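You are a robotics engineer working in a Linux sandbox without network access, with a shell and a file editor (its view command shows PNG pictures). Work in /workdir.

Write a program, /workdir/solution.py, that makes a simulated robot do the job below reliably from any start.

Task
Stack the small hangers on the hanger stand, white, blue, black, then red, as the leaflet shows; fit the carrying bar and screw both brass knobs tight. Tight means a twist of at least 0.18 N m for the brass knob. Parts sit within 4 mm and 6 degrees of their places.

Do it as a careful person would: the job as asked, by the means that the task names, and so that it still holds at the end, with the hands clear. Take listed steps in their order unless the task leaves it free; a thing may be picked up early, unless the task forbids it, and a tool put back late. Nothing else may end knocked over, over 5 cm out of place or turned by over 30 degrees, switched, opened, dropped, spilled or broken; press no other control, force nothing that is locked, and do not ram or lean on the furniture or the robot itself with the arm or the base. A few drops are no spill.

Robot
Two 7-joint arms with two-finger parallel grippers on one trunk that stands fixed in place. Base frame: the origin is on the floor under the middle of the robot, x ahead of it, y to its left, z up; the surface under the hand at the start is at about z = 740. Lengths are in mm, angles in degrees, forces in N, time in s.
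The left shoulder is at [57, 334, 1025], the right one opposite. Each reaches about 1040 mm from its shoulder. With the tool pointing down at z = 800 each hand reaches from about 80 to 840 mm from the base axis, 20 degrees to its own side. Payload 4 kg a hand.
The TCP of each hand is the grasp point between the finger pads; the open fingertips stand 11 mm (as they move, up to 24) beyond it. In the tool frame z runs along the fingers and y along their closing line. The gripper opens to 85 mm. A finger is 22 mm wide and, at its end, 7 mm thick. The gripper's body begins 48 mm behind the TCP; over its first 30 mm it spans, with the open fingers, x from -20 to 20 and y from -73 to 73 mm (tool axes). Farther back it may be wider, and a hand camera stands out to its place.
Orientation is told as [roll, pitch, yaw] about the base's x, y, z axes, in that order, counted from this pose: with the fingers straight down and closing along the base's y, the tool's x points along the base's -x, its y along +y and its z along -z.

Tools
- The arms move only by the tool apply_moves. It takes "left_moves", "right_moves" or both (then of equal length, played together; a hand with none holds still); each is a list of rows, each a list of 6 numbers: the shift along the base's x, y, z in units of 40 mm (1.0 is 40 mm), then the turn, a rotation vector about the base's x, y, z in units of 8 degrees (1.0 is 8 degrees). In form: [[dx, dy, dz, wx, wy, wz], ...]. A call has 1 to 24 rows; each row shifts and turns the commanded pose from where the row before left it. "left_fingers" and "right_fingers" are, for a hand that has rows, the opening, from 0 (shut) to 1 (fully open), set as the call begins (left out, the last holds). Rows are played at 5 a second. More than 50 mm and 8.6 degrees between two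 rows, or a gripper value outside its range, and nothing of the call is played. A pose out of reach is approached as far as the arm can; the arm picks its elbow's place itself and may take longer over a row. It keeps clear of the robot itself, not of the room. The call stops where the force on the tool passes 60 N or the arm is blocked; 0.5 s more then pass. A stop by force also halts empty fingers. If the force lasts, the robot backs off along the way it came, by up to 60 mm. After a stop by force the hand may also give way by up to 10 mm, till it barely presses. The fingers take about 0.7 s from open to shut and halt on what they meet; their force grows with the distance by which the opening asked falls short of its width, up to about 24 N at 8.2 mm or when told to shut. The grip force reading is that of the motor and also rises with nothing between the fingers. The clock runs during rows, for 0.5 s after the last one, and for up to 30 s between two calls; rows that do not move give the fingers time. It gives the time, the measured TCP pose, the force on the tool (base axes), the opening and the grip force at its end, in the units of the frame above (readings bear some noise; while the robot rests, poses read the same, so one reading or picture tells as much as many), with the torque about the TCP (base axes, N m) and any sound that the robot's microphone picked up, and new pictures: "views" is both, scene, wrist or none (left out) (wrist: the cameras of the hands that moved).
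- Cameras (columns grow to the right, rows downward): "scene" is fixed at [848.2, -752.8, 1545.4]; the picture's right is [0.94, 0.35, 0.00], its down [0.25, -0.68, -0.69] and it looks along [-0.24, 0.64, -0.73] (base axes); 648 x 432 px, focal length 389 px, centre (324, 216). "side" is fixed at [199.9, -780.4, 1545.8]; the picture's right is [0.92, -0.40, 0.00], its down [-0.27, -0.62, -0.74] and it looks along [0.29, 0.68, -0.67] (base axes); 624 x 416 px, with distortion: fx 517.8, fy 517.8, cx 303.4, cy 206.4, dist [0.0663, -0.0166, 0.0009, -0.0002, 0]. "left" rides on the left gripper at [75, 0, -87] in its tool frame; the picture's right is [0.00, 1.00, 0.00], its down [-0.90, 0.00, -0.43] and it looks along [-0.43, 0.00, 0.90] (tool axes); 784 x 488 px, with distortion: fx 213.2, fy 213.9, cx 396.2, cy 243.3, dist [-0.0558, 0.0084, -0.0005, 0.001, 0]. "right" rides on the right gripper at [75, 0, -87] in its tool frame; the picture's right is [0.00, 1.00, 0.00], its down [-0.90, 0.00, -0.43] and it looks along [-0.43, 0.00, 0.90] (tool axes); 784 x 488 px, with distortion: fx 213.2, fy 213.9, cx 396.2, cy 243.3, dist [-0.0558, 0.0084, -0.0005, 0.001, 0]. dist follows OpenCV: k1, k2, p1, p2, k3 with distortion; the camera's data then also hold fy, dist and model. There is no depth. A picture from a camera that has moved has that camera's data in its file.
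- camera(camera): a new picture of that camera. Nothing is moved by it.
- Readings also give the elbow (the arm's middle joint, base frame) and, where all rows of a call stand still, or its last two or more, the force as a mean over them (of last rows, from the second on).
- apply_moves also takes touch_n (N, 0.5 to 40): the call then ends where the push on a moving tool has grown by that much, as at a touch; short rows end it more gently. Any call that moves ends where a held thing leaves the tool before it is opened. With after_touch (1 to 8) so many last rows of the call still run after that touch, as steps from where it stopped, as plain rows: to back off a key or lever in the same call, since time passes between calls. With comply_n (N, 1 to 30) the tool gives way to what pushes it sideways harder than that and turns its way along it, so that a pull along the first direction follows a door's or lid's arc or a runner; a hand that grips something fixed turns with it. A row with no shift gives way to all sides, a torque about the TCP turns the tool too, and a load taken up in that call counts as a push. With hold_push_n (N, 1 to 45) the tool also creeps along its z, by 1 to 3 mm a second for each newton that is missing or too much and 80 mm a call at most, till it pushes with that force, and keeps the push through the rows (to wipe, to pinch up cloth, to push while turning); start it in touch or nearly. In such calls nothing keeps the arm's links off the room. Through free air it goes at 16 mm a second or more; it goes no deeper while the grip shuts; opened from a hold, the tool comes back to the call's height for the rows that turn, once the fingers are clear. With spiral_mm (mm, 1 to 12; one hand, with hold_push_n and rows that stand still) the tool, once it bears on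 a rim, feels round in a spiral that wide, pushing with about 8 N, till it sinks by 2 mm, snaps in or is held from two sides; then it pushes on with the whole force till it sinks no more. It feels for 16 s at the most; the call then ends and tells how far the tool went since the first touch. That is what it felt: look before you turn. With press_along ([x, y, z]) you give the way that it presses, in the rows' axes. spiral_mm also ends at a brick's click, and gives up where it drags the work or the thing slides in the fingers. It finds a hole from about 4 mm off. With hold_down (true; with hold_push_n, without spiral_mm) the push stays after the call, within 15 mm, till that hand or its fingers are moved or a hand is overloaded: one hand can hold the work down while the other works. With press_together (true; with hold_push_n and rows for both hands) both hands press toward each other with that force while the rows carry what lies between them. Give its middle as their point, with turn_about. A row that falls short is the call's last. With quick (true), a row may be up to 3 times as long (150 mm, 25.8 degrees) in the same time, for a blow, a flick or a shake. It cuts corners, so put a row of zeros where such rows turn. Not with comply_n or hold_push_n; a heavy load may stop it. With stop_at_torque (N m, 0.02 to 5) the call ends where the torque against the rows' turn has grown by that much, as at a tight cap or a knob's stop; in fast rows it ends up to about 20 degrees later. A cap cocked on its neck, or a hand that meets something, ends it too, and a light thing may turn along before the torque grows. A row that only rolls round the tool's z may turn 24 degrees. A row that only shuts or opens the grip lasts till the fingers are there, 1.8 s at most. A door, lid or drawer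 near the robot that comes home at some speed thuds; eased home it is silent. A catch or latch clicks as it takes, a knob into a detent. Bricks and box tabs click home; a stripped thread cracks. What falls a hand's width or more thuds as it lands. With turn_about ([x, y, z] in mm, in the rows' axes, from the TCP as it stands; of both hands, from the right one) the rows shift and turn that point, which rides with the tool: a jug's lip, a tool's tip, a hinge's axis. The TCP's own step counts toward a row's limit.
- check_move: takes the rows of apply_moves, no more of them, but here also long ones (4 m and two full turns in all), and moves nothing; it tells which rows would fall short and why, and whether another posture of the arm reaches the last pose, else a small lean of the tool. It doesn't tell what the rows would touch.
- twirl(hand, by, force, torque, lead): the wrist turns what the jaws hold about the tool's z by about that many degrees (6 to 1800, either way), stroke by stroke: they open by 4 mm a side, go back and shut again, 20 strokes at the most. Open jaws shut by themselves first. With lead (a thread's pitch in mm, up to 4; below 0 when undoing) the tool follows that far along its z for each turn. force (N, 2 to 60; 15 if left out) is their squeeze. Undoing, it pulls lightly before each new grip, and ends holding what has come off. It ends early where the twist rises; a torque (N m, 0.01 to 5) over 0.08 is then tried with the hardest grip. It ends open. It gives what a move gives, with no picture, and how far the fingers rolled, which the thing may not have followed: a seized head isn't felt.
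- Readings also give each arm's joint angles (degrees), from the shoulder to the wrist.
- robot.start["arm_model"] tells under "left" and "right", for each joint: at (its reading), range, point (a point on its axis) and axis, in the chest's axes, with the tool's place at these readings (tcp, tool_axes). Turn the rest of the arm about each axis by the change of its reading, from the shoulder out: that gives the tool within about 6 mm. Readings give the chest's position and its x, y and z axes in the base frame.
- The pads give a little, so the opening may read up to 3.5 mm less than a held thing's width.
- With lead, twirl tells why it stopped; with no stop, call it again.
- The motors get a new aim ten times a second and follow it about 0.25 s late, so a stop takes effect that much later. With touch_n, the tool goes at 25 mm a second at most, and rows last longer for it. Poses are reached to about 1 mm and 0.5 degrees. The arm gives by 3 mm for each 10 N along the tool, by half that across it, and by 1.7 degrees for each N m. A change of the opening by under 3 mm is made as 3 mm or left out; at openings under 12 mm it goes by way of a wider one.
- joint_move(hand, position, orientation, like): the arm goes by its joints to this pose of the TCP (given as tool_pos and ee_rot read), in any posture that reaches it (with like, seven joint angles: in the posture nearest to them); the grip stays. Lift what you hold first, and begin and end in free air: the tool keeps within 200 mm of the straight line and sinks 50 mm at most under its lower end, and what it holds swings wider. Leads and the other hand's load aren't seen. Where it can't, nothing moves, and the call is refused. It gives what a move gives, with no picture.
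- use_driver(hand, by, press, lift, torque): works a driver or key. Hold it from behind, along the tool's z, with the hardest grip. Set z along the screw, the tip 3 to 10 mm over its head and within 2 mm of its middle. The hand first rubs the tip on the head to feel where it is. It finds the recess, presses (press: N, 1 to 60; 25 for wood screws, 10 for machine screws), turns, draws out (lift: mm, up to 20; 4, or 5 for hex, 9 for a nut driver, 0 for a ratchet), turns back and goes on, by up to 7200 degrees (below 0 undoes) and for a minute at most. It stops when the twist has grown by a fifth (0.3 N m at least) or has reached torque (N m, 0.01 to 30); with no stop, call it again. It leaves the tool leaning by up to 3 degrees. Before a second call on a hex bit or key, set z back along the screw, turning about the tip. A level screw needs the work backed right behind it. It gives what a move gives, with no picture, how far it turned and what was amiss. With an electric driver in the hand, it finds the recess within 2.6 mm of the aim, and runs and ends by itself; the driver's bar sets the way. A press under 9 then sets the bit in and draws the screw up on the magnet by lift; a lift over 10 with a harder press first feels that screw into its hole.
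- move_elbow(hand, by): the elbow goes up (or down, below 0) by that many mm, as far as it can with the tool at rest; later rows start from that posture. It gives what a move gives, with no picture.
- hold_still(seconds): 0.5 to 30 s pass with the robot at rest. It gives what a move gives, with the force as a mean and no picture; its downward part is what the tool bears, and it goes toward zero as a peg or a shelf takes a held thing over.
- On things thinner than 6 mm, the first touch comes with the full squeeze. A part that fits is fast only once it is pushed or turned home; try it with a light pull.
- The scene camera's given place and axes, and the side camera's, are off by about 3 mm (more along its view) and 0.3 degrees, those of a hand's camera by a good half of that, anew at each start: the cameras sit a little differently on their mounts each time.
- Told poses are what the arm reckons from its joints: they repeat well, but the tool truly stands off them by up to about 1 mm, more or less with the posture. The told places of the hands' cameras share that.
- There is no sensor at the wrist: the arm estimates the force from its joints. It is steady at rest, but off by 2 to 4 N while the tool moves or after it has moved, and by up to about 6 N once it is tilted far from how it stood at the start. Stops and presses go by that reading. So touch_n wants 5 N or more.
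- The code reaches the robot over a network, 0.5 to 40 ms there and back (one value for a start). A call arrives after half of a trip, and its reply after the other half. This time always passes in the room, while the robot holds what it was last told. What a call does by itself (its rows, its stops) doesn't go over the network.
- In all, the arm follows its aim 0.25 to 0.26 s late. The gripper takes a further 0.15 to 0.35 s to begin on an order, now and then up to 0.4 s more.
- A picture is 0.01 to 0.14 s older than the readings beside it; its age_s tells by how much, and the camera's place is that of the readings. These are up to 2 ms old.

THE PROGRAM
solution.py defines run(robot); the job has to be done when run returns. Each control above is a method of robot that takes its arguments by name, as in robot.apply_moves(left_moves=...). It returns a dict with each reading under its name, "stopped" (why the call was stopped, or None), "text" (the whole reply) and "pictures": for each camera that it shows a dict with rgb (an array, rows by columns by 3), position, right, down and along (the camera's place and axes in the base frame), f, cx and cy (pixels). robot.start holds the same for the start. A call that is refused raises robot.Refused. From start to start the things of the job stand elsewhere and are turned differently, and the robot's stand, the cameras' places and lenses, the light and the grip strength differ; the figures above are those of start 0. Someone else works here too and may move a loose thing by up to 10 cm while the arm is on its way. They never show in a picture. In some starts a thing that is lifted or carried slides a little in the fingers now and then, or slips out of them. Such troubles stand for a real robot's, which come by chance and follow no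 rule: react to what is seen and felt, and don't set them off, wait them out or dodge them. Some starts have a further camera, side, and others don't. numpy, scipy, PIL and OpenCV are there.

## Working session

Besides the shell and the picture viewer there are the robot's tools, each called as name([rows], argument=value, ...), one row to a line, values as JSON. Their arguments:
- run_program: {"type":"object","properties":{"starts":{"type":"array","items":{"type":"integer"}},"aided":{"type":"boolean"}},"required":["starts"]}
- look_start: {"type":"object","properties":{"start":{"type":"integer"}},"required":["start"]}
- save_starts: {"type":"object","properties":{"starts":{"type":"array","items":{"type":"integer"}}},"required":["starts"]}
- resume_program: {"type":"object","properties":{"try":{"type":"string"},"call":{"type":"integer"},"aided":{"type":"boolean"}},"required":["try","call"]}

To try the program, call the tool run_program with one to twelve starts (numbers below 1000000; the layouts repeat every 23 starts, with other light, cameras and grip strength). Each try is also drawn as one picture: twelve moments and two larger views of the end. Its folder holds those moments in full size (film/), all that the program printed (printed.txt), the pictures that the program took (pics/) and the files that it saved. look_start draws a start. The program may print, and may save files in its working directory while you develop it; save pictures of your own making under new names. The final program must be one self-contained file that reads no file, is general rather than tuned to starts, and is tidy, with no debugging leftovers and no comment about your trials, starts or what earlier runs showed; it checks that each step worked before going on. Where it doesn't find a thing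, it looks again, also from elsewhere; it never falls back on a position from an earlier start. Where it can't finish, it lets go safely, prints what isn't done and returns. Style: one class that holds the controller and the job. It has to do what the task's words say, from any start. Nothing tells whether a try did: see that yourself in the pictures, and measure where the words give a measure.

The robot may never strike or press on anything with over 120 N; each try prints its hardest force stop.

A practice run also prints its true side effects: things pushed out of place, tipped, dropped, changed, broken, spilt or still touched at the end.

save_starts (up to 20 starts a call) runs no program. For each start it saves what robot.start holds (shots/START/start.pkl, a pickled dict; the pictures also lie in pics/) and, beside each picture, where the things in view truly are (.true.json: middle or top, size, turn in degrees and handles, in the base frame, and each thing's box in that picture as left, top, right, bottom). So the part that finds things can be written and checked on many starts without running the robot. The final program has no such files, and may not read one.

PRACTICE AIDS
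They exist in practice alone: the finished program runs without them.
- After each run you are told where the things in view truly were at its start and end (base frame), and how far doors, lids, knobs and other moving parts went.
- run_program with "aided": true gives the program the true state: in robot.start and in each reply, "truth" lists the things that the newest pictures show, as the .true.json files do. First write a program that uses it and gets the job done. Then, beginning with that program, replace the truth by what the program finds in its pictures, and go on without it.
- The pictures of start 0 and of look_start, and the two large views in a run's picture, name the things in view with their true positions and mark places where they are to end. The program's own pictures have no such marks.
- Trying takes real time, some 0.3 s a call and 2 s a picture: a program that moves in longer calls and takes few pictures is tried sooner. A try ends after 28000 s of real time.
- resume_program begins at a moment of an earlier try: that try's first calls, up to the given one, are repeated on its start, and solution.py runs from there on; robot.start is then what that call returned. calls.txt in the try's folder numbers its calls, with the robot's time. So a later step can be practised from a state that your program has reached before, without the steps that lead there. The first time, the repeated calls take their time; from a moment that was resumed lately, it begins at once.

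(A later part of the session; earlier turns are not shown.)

```bash
cd /workdir; cat src/a_head.py src/a_init.py src/b_geom.py
```

```text
"""Builds the hanger caddy: four hangers on the stand, the carrying bar, two brass knobs screwed tight.

Lengths are in mm and angles in degrees. A frame is a 4 x 4 matrix. A hand's pose is the vector
(x, y, z, roll, pitch, yaw), with the yaw unwrapped. A part's frame has its origin on the underside, midway
between the posts, holes or corners, x along that line and y toward the hook or the stand's apex.
"""
import itertools

import cv2
import numpy as np
from scipy import fft
from scipy.spatial.transform import Rotation

HANDS = ('left', 'right')
HANGERS = ('white', 'blue', 'black', 'red')
KNOBS = ('first knob', 'second knob')

TABLE = 740.0
POST = 122.0                    # posts, holes and hanger corners lie this far from the middle
PLATE, SHOULDER, STUD = 20.0, 95.0, 121.0       # heights on the stand
HEIGHT = {'hanger': 10.0, 'bar': 13.0, 'knob': 23.0, 'stand': PLATE}

CELL = 3.0                      # of the map of the table
MAP_X, MAP_Y = np.arange(200, 1010, CELL), np.arange(-660, 780, CELL)

# The mix of red, green and blue (in units of the table's) that is higher inside a part than around it.
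CONTRAST = {'white': (0, 0, 1), 'blue': (-1, 0, .6), 'black': (-1, 0, 0), 'red': (1, -1.6, 0),
            'wood': (0, -1, 0), 'brass': (.4, .4, -1.2)}

# Edges of a fully open finger pad that the hand's camera sees, in the tool frame.
PAD_EDGES = np.array([[(9.7, 47.5, 10), (9.7, 44, 10)], [(7, 42, 10), (-6, 42.1, 10)],
                      [(-11, 42.8, 4), (-11, 42.8, -24)], [(-10.6, 43.5, -25.9), (-10.6, 45.5, -25.9)]])
# How far a fitted frame may stray: shifts along and turns about x, y and z.
ON_TABLE = (8, 8, 1.5, .15, .15, 4)
IN_HAND = {'hanger': (6, .5, 3, 1, 6, .7), 'bar': (6, .5, 3, 1, 6, .7), 'knob': (3, .5, 1, .3, 2, .1)}

TIP = 23.5                      # the fingertips stand this far beyond the TCP when they hold something
OPENING = {'hanger': 28.0, 'bar': 38.0, 'knob': 44.0}       # of the fingers, to take a part or let it go
WIDTH = {'hanger': 8.0, 'bar': 26.0, 'knob': 28.0}
SIDE = {'left': 1, 'right': -1}
# The hand behind its fingers, as balls (x, y, z, radius) in the tool frame.
HAND_BALLS = np.array([(81, 0, -99, 21), (58, 30, -155, 22), (58, -30, -155, 22), (-50, 10, -100, 24),
                       (-50, -10, -100, 24), (0, 30, -62, 24), (0, -30, -62, 24), (0, 0, -90, 42), (0, 0, -150, 46),
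                       (0, 0, -230, 48), (0, 0, -310, 55)], float)


class Caddy:
    """The controller and the job."""

    def __init__(self, robot):
        self.robot, self.last = robot, robot.start
        self.shapes = self.make_shapes()
        self.mount = {}             # each hand's camera in its tool frame
        self.lens = {}              # and its last view, for its optics
        self.where = {}             # frames of the things that lie or stand somewhere
        self.seated = {}            # frames, in the stand's, of the parts that are on it
        self.load = None            # the name of the part in a hand and its frame in the tool's
        self.wall = MAP_Y[-1]
        self.blind = {}
        self.shoulder, self.links = {}, {}
        for hand in HANDS:
            model = robot.start['arm_model'][hand]
            joints = np.array([model['point'][1], model['point'][3], model['point'][5], model['tcp']])
            self.shoulder[hand] = robot.start['chest position'] + joints[0] @ np.array(robot.start['chest axes'])
            self.links[hand] = np.linalg.norm(np.diff(joints, axis=0), axis=1)
        self.grips = {kind: self.make_grips(kind) for kind in WIDTH}

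    # ------------------------------------------------------------------ frames and shapes

    @staticmethod
    def frame(x=0.0, y=0.0, z=0.0, roll=0.0, pitch=0.0, yaw=0.0):
        f = np.eye(4)
        f[:3, :3] = Rotation.from_euler('xyz', [roll, pitch, yaw], degrees=True).as_matrix()
        f[:3, 3] = x, y, z
        return f

    @classmethod
    def tool(cls, pose):
        """The tool's frame at a hand pose."""
        return cls.frame(*pose) @ np.diag([-1.0, 1.0, -1.0, 1.0])

    @staticmethod
    def poses_of(tools):
        """The hand poses of tool frames, with the yaw still wrapped."""
        turns = Rotation.from_matrix(tools[..., :3, :3].reshape(-1, 3, 3) * (-1, 1, -1))
        return np.c_[tools[..., :3, 3].reshape(-1, 3), turns.as_euler('xyz', degrees=True)]

    @staticmethod
    def place(f, points):
        return np.asarray(points, float) @ f[:3, :3].T + f[:3, 3]

    @staticmethod
    def heading(f):
        return np.degrees(np.arctan2(f[1, 0], f[0, 0]))

    @staticmethod
    def lean(f):
        return np.degrees(np.arccos(np.clip(f[2, 2], -1, 1)))

    @staticmethod
    def wrap(angle):
        return (angle + 180) % 360 - 180

    @staticmethod
    def kind(name):
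        return 'hanger' if name in HANGERS else 'knob' if name in KNOBS else name

    @staticmethod
    def colour(name):
        return name if name in HANGERS else 'brass' if name in KNOBS else 'wood'

    @classmethod
    def make_shapes(cls):
        """For each kind of part: its flat outline (rim, normals, distance field) and its round bodies."""
        def arc(x, y, r, start, end):
            a = np.radians(np.linspace(start, end, 2 + int(abs(end - start) / 15)))
            return np.c_[x + r * np.cos(a), y + r * np.sin(a)]

        def body(x, *profile):
            return np.concatenate([np.c_[arc(x, 0, r, 0, 360), np.full(26, z)] for r, z in profile])

        outlines = {
            'hanger': [np.r_[arc(POST, 0, 17, -90, 66), [(19.7, 64.4), (4, 78), (4, 90)], arc(0, 114, 24, -40, 200),
                             [(-19.5, 103.6), (-15.4, 105.1)], arc(0, 114, 16, 200, -35), [(-4, 94.3), (-4, 78), (-19.7, 64.4)],
                             arc(-POST, 0, 17, 114, 270)],
                       np.r_[arc(POST, 0, 9, 66, -90), arc(-POST, 0, 9, 270, 114), [(-19.5, 56), (19.5, 56)]]],
            'bar': [np.array([(138, -13), (138, 13), (-138, 13), (-138, -13.0)]),
                    arc(POST, 0, 5, 360, 15), arc(-POST, 0, 5, 360, 15)],
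            'stand': [np.r_[arc(133, -16, 10, -90, 0), [(143, 20), (30, 82), (-30, 82), (-143, 20)],
                            arc(-133, -16, 10, 180, 270)]],
            'knob': [arc(0, 0, 14, 0, 345)],
            'leaflet': [np.array([(210, 0), (210, 200), (-210, 200), (-210, 0.0)])]}
        bodies = {'stand': [body(x, (r, low), (r, high)) for x in (POST, -POST)
                            for r, low, high in ((8, PLATE, SHOULDER - 2), (4, SHOULDER, STUD))],
                  'knob': [body(0, (14, 0), (14, 18), (12, 20), (8, 22), (3, 23))]}
        shapes = {}
        for kind, loops in outlines.items():
            rim, normals = [], []
            for loop in loops:
                for a, b in zip(loop, np.roll(loop, -1, 0)):
                    length = np.linalg.norm(b - a)
                    n = max(1, round(length / 3))
                    rim.append(a + (np.arange(n)[:, None] + .5) / n * (b - a))
                    normals.append(np.tile([b[1] - a[1], a[0] - b[0]], (n, 1)) / length)
            solid = np.zeros((1001, 1001), np.uint8)
            cv2.fillPoly(solid, [np.round((loop[:, ::-1] + 250) * 32).astype(np.int32) for loop in loops], 1, shift=4)
            field = (cv2.distanceTransform(1 - solid, cv2.DIST_L2, 5) - cv2.distanceTransform(solid, cv2.DIST_L2, 5)) / 2
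            shapes[kind] = dict(rim=np.concatenate(rim), normals=np.concatenate(normals), field=field,
                                bodies=bodies.get(kind, []))
        return shapes

    def flat_distance(self, kind, xy):
        """How far points lie outside a part's outline, in its own plane."""
        near = np.clip(xy, -250, 250)
        i = np.round((near + 250) * 2).astype(int)
        return self.shapes[kind]['field'][i[..., 0], i[..., 1]] + np.abs(xy - near).max(-1)

    def distance(self, name, f, points):
        """About how far points lie from the part with frame f; below 0 inside it."""
        p, kind = (points - f[:3, 3]) @ f[:3, :3], self.kind(name)
        x, y, z = p[..., 0], p[..., 1], p[..., 2]
        if kind == 'leaflet':
            return np.maximum.reduce([.45 * z - .89 * y, np.abs(x) - 215, z - 270])
        d = np.maximum(self.flat_distance(kind, p[..., :2]), np.maximum(-z, z - HEIGHT[kind]))
        if kind == 'stand':
            r = np.hypot(np.abs(x) - POST, y)
            d = np.minimum.reduce([d, np.maximum(r - 8, z - SHOULDER), np.maximum(r - 4, z - STUD)])
        return d
```

```bash
cd /workdir; cat src/c_see.py
```

```text
    # ------------------------------------------------------------------ seeing

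    @staticmethod
    def project(view, points):
        """Pixel coordinates of points; far outside the picture for those behind or beside the camera."""
        c = (points - view['frame'][:3, 3]) @ view['frame'][:3, :3]
        depth = np.maximum(c[..., 2], 1e-3)
        x, y = np.clip(c[..., 0] / depth, -4, 4), np.clip(c[..., 1] / depth, -4, 4)
        k1, k2, p1, p2, k3 = view['dist']
        r2 = x * x + y * y
        k = 1 + r2 * (k1 + r2 * (k2 + r2 * k3))
        return np.stack([view['f'] * (x * k + 2 * p1 * x * y + p2 * (r2 + 2 * x * x)) + view['cx'],
                         view['fy'] * (y * k + p1 * (r2 + 2 * y * y) + 2 * p2 * x * y) + view['cy']], -1)

    @staticmethod
    def sample(image, uv, how=cv2.INTER_LINEAR):
        uv = np.clip(uv, -9, 9999).astype(np.float32)
        return cv2.remap(image, uv[..., 0], uv[..., 1], how)

    @staticmethod
    def camera_frame(picture):
        f = np.eye(4)
        f[:3] = np.c_[picture['right'], picture['down'], picture['along'], picture['position']]
        return f

    @staticmethod
    def read_pose(reply, hand):
        return np.r_[reply[hand + '_tool_pos'], reply[hand + '_ee_rot']].astype(float)

    @staticmethod
    def free_pixels(lens, size, gap):
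        """1 where the gripper doesn't hide the scene from its own camera."""
        free = np.zeros(size, np.uint8)
        free[3:-3, 3:-3] = 1
        inner = .0041 * gap
        half = np.array([(inner - .015, .07), (inner + .15, .07), (inner + .19, .29), (1.4 * inner + .38, .29),
                         (1.9, 1.2), (0, 1.2), (0, .6), (inner - .015, .6)])
        for side in (1, -1):
            cv2.fillPoly(free, [np.int32(half * (side * lens['f'], lens['fy']) + (lens['cx'], lens['cy']))], 0)
        return free

    def shows(self, view, points):
        """Which points fall on the view's usable pixels."""
        height, width = view['free'].shape
        u, v = np.clip(self.project(view, points).round(), 0, (width - 1, height - 1)).astype(int).reshape(-1, 2).T
        return view['free'][v, u].reshape(points.shape[:-1]) > 0

    def in_sight(self, view, points, others, margin=2):
        """Which points the view shows, with none of the other things in the way."""
        ray = view['frame'][:3, 3] - points
        reach = np.linalg.norm(ray, axis=1)[:, None]
        sight = points[:, None] + (ray / reach)[:, None] * np.minimum(np.arange(4, 260, 3), reach)[..., None]
        clear = self.shows(view, points)
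        for name, f in others.items():
            clear &= self.distance(name, f, sight).min(1) > margin
        return clear

    def make_view(self, reply, hand):
        """A hand's picture with its camera frame, its colours in units of the table's, and its usable pixels."""
        view = {k: v for k, v in reply['pictures'][hand].items() if k in ('f', 'fy', 'cx', 'cy', 'dist')}
        view['tool'] = self.tool(self.read_pose(reply, hand))
        view['frame'] = view['tool'] @ self.mount[hand]
        rgb = reply['pictures'][hand]['rgb'].astype(np.float32) + 8
        view['free'] = self.free_pixels(view, rgb.shape[:2], reply[hand + '_finger_gap'])

        cells = np.stack(np.broadcast_arrays(MAP_X[:, None], MAP_Y, TABLE + 9), -1)
        uv, ray = self.project(view, cells), view['frame'][:3, 3] - cells
        reach = np.linalg.norm(ray, axis=-1)
        seen = self.shows(view, cells) & (ray[..., 2] > .35 * reach)
        flat = self.sample(rgb, uv) + 1e-3
        middle = seen & (np.abs(cells[..., 1]) < 520) & (np.abs(cells[..., 0] - 560) < 290)
        table = np.median(flat[middle], 0) if middle.sum() > 500 else np.median(rgb[view['free'] > 0], 0)
        view['rgb'] = cv2.GaussianBlur(rgb / table, (0, 0), .6)
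        log = np.log(flat / table)
        tone = np.stack([log.mean(-1), log[..., 0] - log[..., 1], log[..., 2] - log[..., 1]], -1)
        bare = np.float32(seen * np.exp(-((tone / (.35, .07, .1)) ** 2).sum(-1)))
        light = cv2.blur(tone * bare[..., None], (41, 41)) / (cv2.blur(bare, (41, 41))[..., None] + .03)
        view['tone'], view['weight'] = tone - light, seen * (200 * ray[..., 2] / reach ** 2) ** 3
        return view

    @staticmethod
    def colour_map(views, colour):
        """For each cell of the table: 1 where it shows this colour, -1 where it doesn't, 0 where it isn't seen."""
        def ramp(v, low, high):
            return np.clip((v - low) / (high - low), 0, 1)

        total = weight = 0
        for view in views:
            light, red, blue = view['tone'].transpose(2, 0, 1)
            like = {'red': ramp(red, .25, .42), 'blue': ramp(blue - red, .55, .85), 'brass': ramp(-blue, .25, .55),
                    'white': ramp(np.minimum(light + blue - red, 3 * light + .3), .25, .55),
                    'paper': ramp(blue - red, .12, .28)}
            like['black'] = ramp(1.5 * blue - light - 2 * red, .5, .9) * (1 - like['blue'])
            like['wood'] = ramp(2 * red + blue - light, .25, .5) * (1 - like['red']) * (1 - like['blue'])
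            total, weight = total + (2 * like[colour] - 1) * view['weight'], weight + view['weight']
        return total / (weight + 1e-5)

    def match(self, kind, evidence, allowed=None, headings=None):
        """The flat frame at which a part's outline best explains the map, and how well (1 at best)."""
        if headings is None:
            headings = {'knob': [0], 'bar': range(-180, 0, 3)}.get(kind, range(-180, 180, 3))
        n = {'knob': 10, 'leaflet': 78}.get(kind, 55)
        grid = np.stack(np.meshgrid(*[np.arange(n, -n - 1, -1) * CELL] * 2, indexing='ij'), -1)
        size = [fft.next_fast_len(s + n, True) for s in evidence.shape]
        spectrum = fft.rfft2(np.float32(evidence), size)
        best = (-1, None)
        for heading in headings:
            xy = grid @ self.frame(yaw=heading)[:2, :2]
            d = self.flat_distance(kind, xy)
            used = xy[..., 1] < (20 if kind == 'leaflet' else np.inf)
            inside, outside = used & (d < 0) & (d > -15), used & (d > 5) & (d < 14)
            pattern = np.float32(inside / inside.sum() - outside / outside.sum()) / 2
            score = fft.irfft2(spectrum * fft.rfft2(pattern, size), size)[n:n + len(MAP_X), n:n + len(MAP_Y)]
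            score = score if allowed is None else score * allowed
            i, j = np.unravel_index(score.argmax(), score.shape)
            if score[i, j] > best[0]:
                best = (score[i, j], self.frame(MAP_X[i], MAP_Y[j], TABLE, yaw=heading))
        return best[1], best[0]

    def hull_edges(self, view, f, body):
        """Points on the silhouette of a convex body (in its frame) and their outward normals in the picture."""
        uv = self.project(view, self.place(f, body))
        ring = cv2.convexHull(np.float32(uv), returnPoints=False).ravel()
        points, normals = [], []
        for a, b in zip(ring, np.roll(ring, -1)):
            step = uv[b] - uv[a]
            length = np.linalg.norm(step) + 1e-6
            n = int(np.clip(length / 2 + .7, 0, 40))
            points.append(body[a] + (np.arange(n)[:, None] + .5) / max(n, 1) * (body[b] - body[a]))
            normals.append(np.tile([step[1], -step[0]], (n, 1)) / length)
        return np.concatenate(points), np.concatenate(normals)

    def visible_edges(self, name, f, view, others):
        """The part's edges that the view shows: points in its frame, normals in the picture, colour contrast."""
        kind, colour = self.kind(name), self.colour(name)
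        shape, eye = self.shapes[kind], view['frame'][:3, 3]
        groups = [(*self.hull_edges(view, f, body), CONTRAST[colour] if kind == 'knob' else (0, 0, 0))
                  for body in shape['bodies']]
        if kind != 'knob':
            rim, out = shape['rim'], shape['normals']
            own_eye = (eye - f[:3, 3]) @ f[:3, :3]
            hole = (np.hypot(np.abs(rim[:, 0]) - POST, rim[:, 1]) < 6) & (kind == 'bar')
            at_foot = (((own_eye[:2] - rim) * out).sum(1) > 0) & (colour != 'white') & ~hole
            points = np.c_[rim, np.where((own_eye[2] > 0) & at_foot, 0, HEIGHT[kind])]
            along = np.c_[-out[:, 1], out[:, 0], np.zeros(len(out))]
            step = self.project(view, self.place(f, points + along / 2)) - self.project(view, self.place(f, points))
            normals = step[:, ::-1] * (-1, 1) * np.sign(own_eye[2])
            normals /= np.linalg.norm(normals, axis=1)[:, None] + 1e-9
            groups += [(points[~hole], normals[~hole], CONTRAST[colour]), (points[hole], normals[hole], (0, 0, 0))]
        points, normals = (np.concatenate([g[i] for g in groups]) for i in (0, 1))
        contrast = np.concatenate([np.tile(np.float32(g[2]), (len(g[0]), 1)) for g in groups])
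        world = self.place(f, points)
        keep = self.in_sight(view, world, others)
        if kind != 'knob':
            keep &= self.in_sight(view, world, {name: f}, -1)
        return points[keep], normals[keep], contrast[keep]

    def edge_offsets(self, view, uv, normals, contrast, radius):
        """How far along each normal the picture's edge lies from the model's, in pixels, and how clear it is."""
        t = np.arange(-2 * radius - 2, 2 * radius + 2.1, .5)
        colours = self.sample(view['rgb'], uv[:, None] + t[:, None] * normals[:, None], cv2.INTER_CUBIC)
        drop = colours[:, :-3] - colours[:, 3:]
        t = t[:-3] + .75
        strength = np.where(contrast.any(1)[:, None], (drop * contrast[:, None]).sum(-1),
                            np.linalg.norm(drop * (1, 1, 1.4), axis=-1) / 2)
        left, mid, right = strength[:, :-2], strength[:, 1:-1], strength[:, 2:]
        peak = (mid >= left) & (mid > right)
        k = (peak * np.sqrt(np.clip(mid, 0, .25)) * np.exp(-(t[1:-1] / radius) ** 2 / 2)).argmax(1)
        left, mid, right, peak = (a[np.arange(len(k)), k] for a in (left, mid, right, peak))
        offset = t[k + 1] + .25 * (right - left) / np.maximum(2 * mid - left - right, 1e-6) * peak
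        return offset, peak * np.clip((mid - .02) / .06, 0, 1)

    def align(self, views, edges, start, prior, spread, pivot=np.eye(4), radii=(5, 4, 3, 2, 1.5, 1.5, 1.5)):
        """Moves a frame till the model's edges lie on the pictures'.

        edges(frame, view) gives the edges. The frame stays within about `spread` (three shifts and three turns
        in the axes of `pivot`, which rides on it) of `prior`. Returns it, the count of edges that agree and their share.
        """
        to_pivot, from_pivot = pivot, np.linalg.inv(pivot)
        nudges = [to_pivot @ self.frame(*d) @ from_pivot for d in np.eye(6) * .1]
        f, found, agree, total = start, None, 0, 0
        for step, radius in enumerate(radii):
            if step % 3 == 0:
                found = [(view, *edges(f, view)) for view in views]
            rows, offsets, clear = [np.zeros((0, 6))], [np.zeros(0)], [np.zeros(0)]
            for view, points, normals, contrast in found:
                if len(points):
                    uv = self.project(view, self.place(f, points))
                    moved = np.stack([self.project(view, self.place(f @ n, points)) for n in nudges], 1)
                    rows.append(((moved - uv[:, None]) * normals[:, None]).sum(-1) / .1)
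                    offset, weight = self.edge_offsets(view, uv, normals, contrast, radius)
                    offsets.append(offset)
                    clear.append(weight)
            rows, offsets, clear = np.concatenate(rows), np.concatenate(offsets), np.concatenate(clear)
            off = from_pivot @ np.linalg.inv(prior) @ f @ to_pivot
            off = np.r_[off[:3, 3], Rotation.from_matrix(off[:3, :3]).as_rotvec(degrees=True)]
            stiff, change, rest = 1 / np.square(spread), np.zeros(6), offsets
            for scale in (radius, radius / 2, radius / 3):
                w = clear / (1 + (rest / scale) ** 2) ** 2 / 2
                change = np.linalg.solve(rows.T @ (rows * w[:, None]) + np.diag(stiff), rows.T @ (w * offsets) - stiff * off)
                rest = offsets - rows @ change
            f = f @ to_pivot @ self.frame(*change) @ from_pivot
            agree, total = (clear * np.exp(-(rest / 1.2) ** 4)).sum(), len(rest)
        return f, agree, agree / max(total, 1)

    def fit(self, name, prior, views, spread, starts=None, ignore=(), **how):
        """The best of the alignments of a part that begin at `starts`."""
        def edges(f, view):
            others = {**self.where, **view.get('load', {})}
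            return self.visible_edges(name, f, view, {k: v for k, v in others.items() if k not in (name, *ignore)})

        fits = [self.align(views, edges, start, prior, spread, **how) for start in starts or [prior]]
        return max(fits, key=lambda result: result[1] * result[2])

    def calibrate(self, hand, replies):
        """Finds where the hand's camera really sits, from its pictures of the open finger pads."""
        def edges(f, view):
            points, normals = [], []
            for side in (1, -1):
                for a, b in PAD_EDGES * (1, side, 1):
                    step = np.diff(self.project(view, self.place(f, [a, b])), axis=0)[0]
                    points.append(np.linspace(a, b, 10))
                    normals.append(np.tile(step[::-1] * (-side, side) / np.linalg.norm(step), (10, 1)))
            return np.concatenate(points), np.concatenate(normals), np.tile(np.float32([-.5, -.5, 0]), (80, 1))

        told = np.mean([np.linalg.inv(self.tool(self.read_pose(r, hand))) @ self.camera_frame(r['pictures'][hand])
                        for r in replies], 0)
        told[:3, :3] = Rotation.from_matrix(told[:3, :3]).as_matrix()
        self.mount[hand] = told
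        views = [dict(self.make_view(r, hand), frame=told) for r in replies]
        fits = [self.align(views, edges, self.frame(x, y), np.eye(4), (4, 4, 4, .01, .01, .01))
                for x, y in itertools.product((0, -3, 3), repeat=2)]
        shift, _, share = max(fits, key=lambda result: result[1])
        if share > .4:
            self.mount[hand] = np.linalg.inv(shift) @ told
```

```bash
cd /workdir; cat src/d_move.py src/e_plan.py
```

```text
    # ------------------------------------------------------------------ moving

    def call(self, control, **arguments):
        self.last = getattr(self.robot, control)(**arguments)
        return self.last['stopped']

    def posture(self, hand, poses):
        """With the elbow up: the arm's unused length, the wrist's bend, and its twist (unwrapped like the yaw)."""
        upper, fore, reach = self.links[hand]
        axes = Rotation.from_euler('xyz', poses[:, 3:], degrees=True).as_matrix()
        camera, back = -axes[:, :, 0], axes[:, :, 2]
        arm = poses[:, :3] + back * reach - self.shoulder[hand]
        length = np.linalg.norm(arm, axis=1)[:, None]
        along = arm / length
        up = (0, 0, 1) - along * along[:, 2:]
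        foot = (upper ** 2 - fore ** 2 + length ** 2) / 2 / length
        rise = np.sqrt(np.maximum(upper ** 2 - foot ** 2, 0))
        forearm = (arm - foot * along - rise * up / np.linalg.norm(up, axis=1)[:, None]) / fore
        bend = np.degrees(np.arccos(np.clip(-(forearm * back).sum(1), -1, 1)))
        twist = np.degrees(np.arctan2((np.cross(forearm, camera) * back).sum(1), (forearm * camera).sum(1)))
        rough = poses[:, 5] + 180 - np.degrees(np.arctan2(arm[:, 1], arm[:, 0]))
        return upper + fore - length[:, 0], bend, -SIDE[hand] * (rough + self.wrap(twist - rough))

    def unwrapped(self, hand, poses, twist=0.0):
        """The same poses, with the yaw on the turn at which the last joint stands nearest to `twist`."""
        poses = np.array(poses, float)
        flat = poses.reshape(-1, 6)
        flat[:, 5] += 360 * SIDE[hand] * np.round((self.posture(hand, flat)[2] - twist) / 360)
        return poses

    def pose(self, hand):
        return self.unwrapped(hand, self.read_pose(self.last, hand), self.last[hand + '_joint angles'][6])

    def pose_for(self, hand, tool):
        return self.unwrapped(hand, self.poses_of(tool)[0])

    def strain(self, hand, poses):
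        """How awkward poses are for the arm: 0 when easy, 1 at the most that it should be asked."""
        spare, bend, twist = self.posture(hand, poses)
        outward = 140 if hand == 'left' else 155        # the elbow swings out as the last joint nears its end
        return np.max([0 * spare, (48 - spare) / 40, (spare - 420) / 40, (42 - bend) / 20, (bend - 97) / 15,
                       (twist - outward + 50) / 50, (-twist - 105) / 50], 0)

    def room(self, poses, gap, skip=(), load=None):
        """For each pose, the least distance of the hand and its load from the things around and the wall."""
        tip = np.interp(gap, (0, 34, 60, 85), (24, 23.4, 19.5, 11))
        balls = [(x, side * y, z, 0) for x in (-11, -4, 4, 11) for y in (gap / 2, gap / 2 + 7)
                 for z in (tip, tip - 14) for side in (1, -1)]
        balls += [(0, side * y, z, r) for side in (1, -1)
                  for y, z, r in ((gap / 2 + 9, tip - 32, 11), (gap / 3 + 27, tip - 50, 16), (gap / 4 + 40, -48, 16))]
        balls = np.r_[balls, HAND_BALLS]
        if load:
            kind = self.kind(load[0])
            rim = self.shapes[kind]['rim'][::3]
            middle = self.place(load[1], np.c_[rim, np.full(len(rim), 5)])
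            balls = np.r_[balls, np.c_[middle, np.full(len(rim), 5)]]
        axes = Rotation.from_euler('xyz', poses[:, 3:], degrees=True).as_matrix() * (-1, 1, -1)
        points = poses[:, None, :3] + balls[:, :3] @ axes.transpose(0, 2, 1)
        d = np.minimum(self.wall - points[..., 1], 8 * (points[..., 2] - balls[:, 3] - TABLE) + balls[:, 3])
        for name, f in self.where.items():
            if name not in skip:
                d = np.minimum(d, self.distance(name, f, points) - (8 if name == 'leaflet' else 0))
        return (d - balls[:, 3]).min(1)

    @staticmethod
    def steps(path, length, angle):
        """Poses along a path, at most so far apart."""
        poses = [path[0]]
        for a, b in zip(path, path[1:]):
            n = int(np.ceil(max(np.linalg.norm(b[:3] - a[:3]) / length, np.linalg.norm(b[3:] - a[3:]) / angle, 1e-6)))
            poses += [a + (b - a) * (i + 1) / n for i in range(n)]
        return np.array(poses)

    def rows(self, poses):
        turns = Rotation.from_euler('xyz', poses[:, 3:], degrees=True)
        return np.c_[np.diff(poses[:, :3], axis=0) / 40, (turns[1:] * turns[:-1].inv()).as_rotvec(degrees=True) / 8].tolist()

    def move(self, hand, *path, pace=40, gap=None, rest=0, **how):
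        """Moves through the poses in straight lines. Returns whether a touch ended it."""
        rows = self.rows(self.steps([self.pose(hand), *path], pace, 8)) if path else []
        rows += [[0.0] * 6] * rest
        if gap is not None:
            how[hand + '_fingers'] = gap / 85
        for i in range(0, len(rows), 24):
            stopped = self.call('apply_moves', **{hand + '_moves': rows[i:i + 24]}, **how)
            if stopped and 'touch_n' in how and 'as was asked' in stopped:
                return True
            if stopped:
                raise RuntimeError(f'the {hand} arm stopped: {stopped}')
        return False

    def shifted(self, hand, x=0.0, y=0.0, z=0.0):
        return self.pose(hand) + (x, y, z, 0, 0, 0)

    def settle(self, hand, pose):
        """Corrects the hand till it reads the pose closely."""
        for _ in range(4):
            error = np.abs(pose - self.pose(hand))
            if (error < (.3, .3, 1, .25, .25, .15)).all():
                return
            self.move(hand, pose, pace=10, rest=1)
        if (np.abs(pose - self.pose(hand)) > (2, 2, 3, 1.5, 1.5, 1)).any():
            raise RuntimeError(f'the {hand} hand does not reach its aim')

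    def grip(self, hand, gap):
        self.move(hand, gap=gap, rest=5)
        return self.last[hand + '_finger_gap']

    def route(self, hand, goal, gap):
        """Poses that lead to the goal within the arm's reach and clear of everything."""
        start = self.pose(hand)
        ends = np.array([start, goal])
        margin = min(15, max(self.room(ends, gap, load=self.load).min() - 2, 1))
        limit = max(1.1, self.strain(hand, ends).max() + .05)

        def above(pose, z, inward):
            toward = self.shoulder[hand][:2] - pose[:2]
            return np.r_[pose[:2] + toward * inward / np.linalg.norm(toward), max(z, pose[2]), pose[3:]]

        def trouble(path):
            poses = self.steps(path, 12, 5)
            return (np.maximum(self.strain(hand, poses) - limit, 0).max() * 100
                    + np.maximum(margin - self.room(poses, gap, load=self.load), 0).max())

        paths = [[start, goal]]
        for z, a, b in itertools.product((850, 925, 980), (0, 50, 130), (0, 50, 130)):
            paths.append([start, above(start, z, a), above(goal, z, b), goal])
            for x, y in ((520, 250), (450, 100)):
                turn = (x, SIDE[hand] * y, max(z, 925))
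                paths.append(paths[-1][:2] + [np.r_[turn, start[3:]], np.r_[turn, goal[3:]]] + paths[-1][-2:])
        best, least = None, 3
        for path in sorted(paths, key=lambda p: len(self.steps(p, 20, 4))):
            bad = trouble(path)
            if bad < least:
                best, least = path, bad
            if least == 0:
                break
        if best is None:
            raise RuntimeError(f'there is no clear way for the {hand} hand')
        return best[1:]

    def travel(self, hand, goal, gap=None):
        """Takes a hand to a pose in free air, after the other one has made way."""
        other = HANDS[hand == 'left']
        if np.linalg.norm(self.pose(other)[:3] - self.parked(other)[:3]) > 30:
            self.park(other)
        self.follow(hand, goal, gap)

    def follow(self, hand, goal, gap):
        width = max(self.last[hand + '_finger_gap'], gap or 0)
        self.move(hand, *self.route(hand, goal, width), pace=30 if self.load else 40, gap=gap, rest=1)

    def parked(self, hand):
        return self.unwrapped(hand, (330, 370 * SIDE[hand], 1050, 0, 0, 110 * SIDE[hand]))

    def park(self, hand):
        self.follow(hand, self.parked(hand), None)
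        self.call('move_elbow', hand=hand, by=150)

    def look(self, hand):
        self.move(hand, rest=1, views='wrist')
        self.lens[hand] = self.make_view(self.last, hand)
        return self.lens[hand]

    # ------------------------------------------------------------------ planning

    def make_grips(self, kind):
        """Ways to take a part: the tool's frames in the part's as it takes it and as it holds it, and their costs."""
        if kind == 'hanger':
            spots = [(x, -13, 0, abs(x) / 100) for x in (0, 25, -25, 50, -50)]
            spots += [(side * x, 68.7 - .446 * x, -24 * side, .3 + x / 100) for x in (45, 65) for side in (1, -1)]
            ways = itertools.product(spots, (0, 180), (0, 10, -10, 20, -20, 28, -28), (0,))
        elif kind == 'bar':
            spots = [(x, 0, 0, abs(x) / 100) for x in (0, 25, -25, 50, -50)]
            ways = itertools.product(spots, (0,), (0, 10, -10, 20, -20, 28, -28), (0, 5, -5, 10, -10))
        else:
            ways = itertools.product([(0, 0, 0, 0)], (0,), (0, 15, -15, 25, -25, 35, -35), (0,))
        taking, holding, costs = [], [], []
        for (x, y, yaw, cost), flip, pitch, roll in ways:
            z = (3.5 if kind == 'knob' else 2) + 11 * abs(np.sin(np.radians(pitch)))
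            for frames, lean in ((taking, roll), (holding, 0)):
                lift = abs(np.sin(np.radians(roll))) * (OPENING[kind] / 2 + 7) * (1 if lean else .7)
                frames.append(self.tool((x, y, z + lift, lean, pitch, yaw + flip)) @ self.frame(z=-TIP))
            costs.append(cost + (pitch / 30) ** 2 + (roll / 8) ** 2)
        return np.array(taking), np.array(holding), np.array(costs)

    def blind_costs(self, hand, kind):
        """For each grip, a cost for how little the hand's camera would see of the part sliding in the fingers."""
        if kind == 'knob':
            return 0
        shape = self.shapes[kind]
        view = dict(self.lens[hand], frame=self.mount[hand])
        view['free'] = self.free_pixels(view, view['free'].shape, WIDTH[kind])
        top, costs = np.c_[shape['rim'], np.full(len(shape['rim']), HEIGHT[kind])], []
        for grip in self.grips[kind][1]:
            slide = grip[:2, 0] / np.linalg.norm(grip[:2, 0])
            seen = self.shows(view, self.place(np.linalg.inv(grip), top))
            costs.append(2 * max(0, 1 - ((shape['normals'][seen] @ slide) ** 2).sum() / 12))
        return np.array(costs)

    def twins(self, name, f):
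        """The frames at which a part looks the same as at f."""
        step = {'knob': 15, 'bar': 180}.get(self.kind(name), 360)
        return np.array([f @ self.frame(yaw=yaw) for yaw in range(0, 360, step)])

    def visit_costs(self, hand, tools, rise, gap, skip):
        """The cost of coming down by `rise` to each tool frame; endless where the hand can't."""
        poses = self.unwrapped(hand, self.poses_of(tools))
        up = np.array([0, 0, rise, 0, 0, 0])
        strain = np.maximum(self.strain(hand, poses), self.strain(hand, poses + up))
        costs = np.full(len(poses), np.inf)
        fine = strain <= 1
        if fine.any():
            room = np.min([self.room(poses[fine] + up * part, gap, skip) for part in (0, .3, .6, 1)], 0)
            costs[fine] = np.where(room > 1.5, 1.5 * strain[fine] ** 2 + np.maximum(1 - room / 10, 0), np.inf)
        return costs.reshape(tools.shape[:-2])

    def put_costs(self, hand, name, goal):
        """For each grip and each twin of the goal, the cost of putting the part there."""
        kind = self.kind(name)
        tools = self.twins(name, goal)[None] @ self.grips[kind][1][:, None]
        on_stand = goal[2, 3] > TABLE + PLATE / 2
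        costs = self.visit_costs(hand, tools, TABLE + STUD + 15 - goal[2, 3] if on_stand else 45, OPENING[kind],
                                 (name, *self.seated))
        if kind == 'knob' and on_stand:
            costs[tools[..., 2, 2] > -.999] = np.inf
        return costs

    def choose(self, name, source, put_costs):
        """The cheapest (cost, hand, grip, twin of the source, twin of the goal) by which a part can be carried."""
        kind, best = self.kind(name), (np.inf,)
        taking, _, own = self.grips[kind]
        for hand, put in put_costs.items():
            take = self.visit_costs(hand, self.twins(name, source)[None] @ taking[:, None], 45, OPENING[kind], (name,))
            costs = own + self.blind[hand, kind] + take.min(1) + put.min(1)
            i = costs.argmin()
            if costs[i] < best[0]:
                best = (costs[i], hand, i, take[i].argmin(), put[i].argmin())
        return best

    def spare_room(self, name, f):
        """How far a part at f would lie from the other things."""
        rim = self.shapes[self.kind(name)]['rim'][::2]
        points = self.place(f, np.c_[rim, np.full(len(rim), 5)])
        skip = (name, *self.seated) if name == 'stand' else (name,)
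        return min(self.wall - 20 - points[:, 1].max(), points[:, 0].min() - 270, points[:, 1].min() + 470,
                   *(self.distance(other, g, points).min() for other, g in self.where.items() if other not in skip))

    def free_places(self, name, headings):
        """Places on the bare table for a part, the most central first."""
        places = [self.frame(x, y, TABLE, yaw=yaw) for x in range(340, 700, 40) for y in range(-320, 321, 40)
                  for yaw in headings]
        places.sort(key=lambda f: np.hypot(f[0, 3] - 480, f[1, 3]))
        return (f for f in places if self.spare_room(name, f) > 45)

    def press_poses(self, name, shift):
        """The hand, and its poses before and after, that can best slide a part by pressing on its top."""
        f, kind = self.where[name], self.kind(name)
        spots = {'stand': [(0, 22)], 'bar': [(0, 0)], 'hanger': [(0, -13), (0, 64)]}[kind]
        point = max(self.place(f, [(x, y, HEIGHT[kind]) for x, y in spots]), key=lambda p: p @ shift)
        ways = np.array(list(itertools.product((0, -15, -30, -40), range(0, 360, 15))))
        tools = np.array([self.tool((*point, 0, pitch, yaw)) @ self.frame(-10 * (pitch < 0), 0, -24) for pitch, yaw in ways])
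        best = (np.inf,)
        for hand in HANDS:
            costs = (ways[:, 0] / 40) ** 2
            for part in (0, .5, 1):
                costs += self.visit_costs(hand, self.frame(*shift * part + (0, 0, 12)) @ tools, 30, 0, ()) / 3
            if costs.min() < best[0]:
                best = (costs.min(), hand, self.pose_for(hand, tools[costs.argmin()]))
        return best

    def slides(self, name, longest):
        """Shifts toward the robot by which a part can slide over the table without meeting anything."""
        f = self.where[name]
        margin = min(6, self.spare_room(name, f) - 1)
        for angle in np.radians((180, 155, 205, 125, 235, 90, 270)):
            for length in range(15, longest + 1, 15):
                shift = length * np.array([np.cos(angle), np.sin(angle), 0])
                if self.spare_room(name, self.frame(*shift) @ f) < margin:
                    break
                yield shift
```

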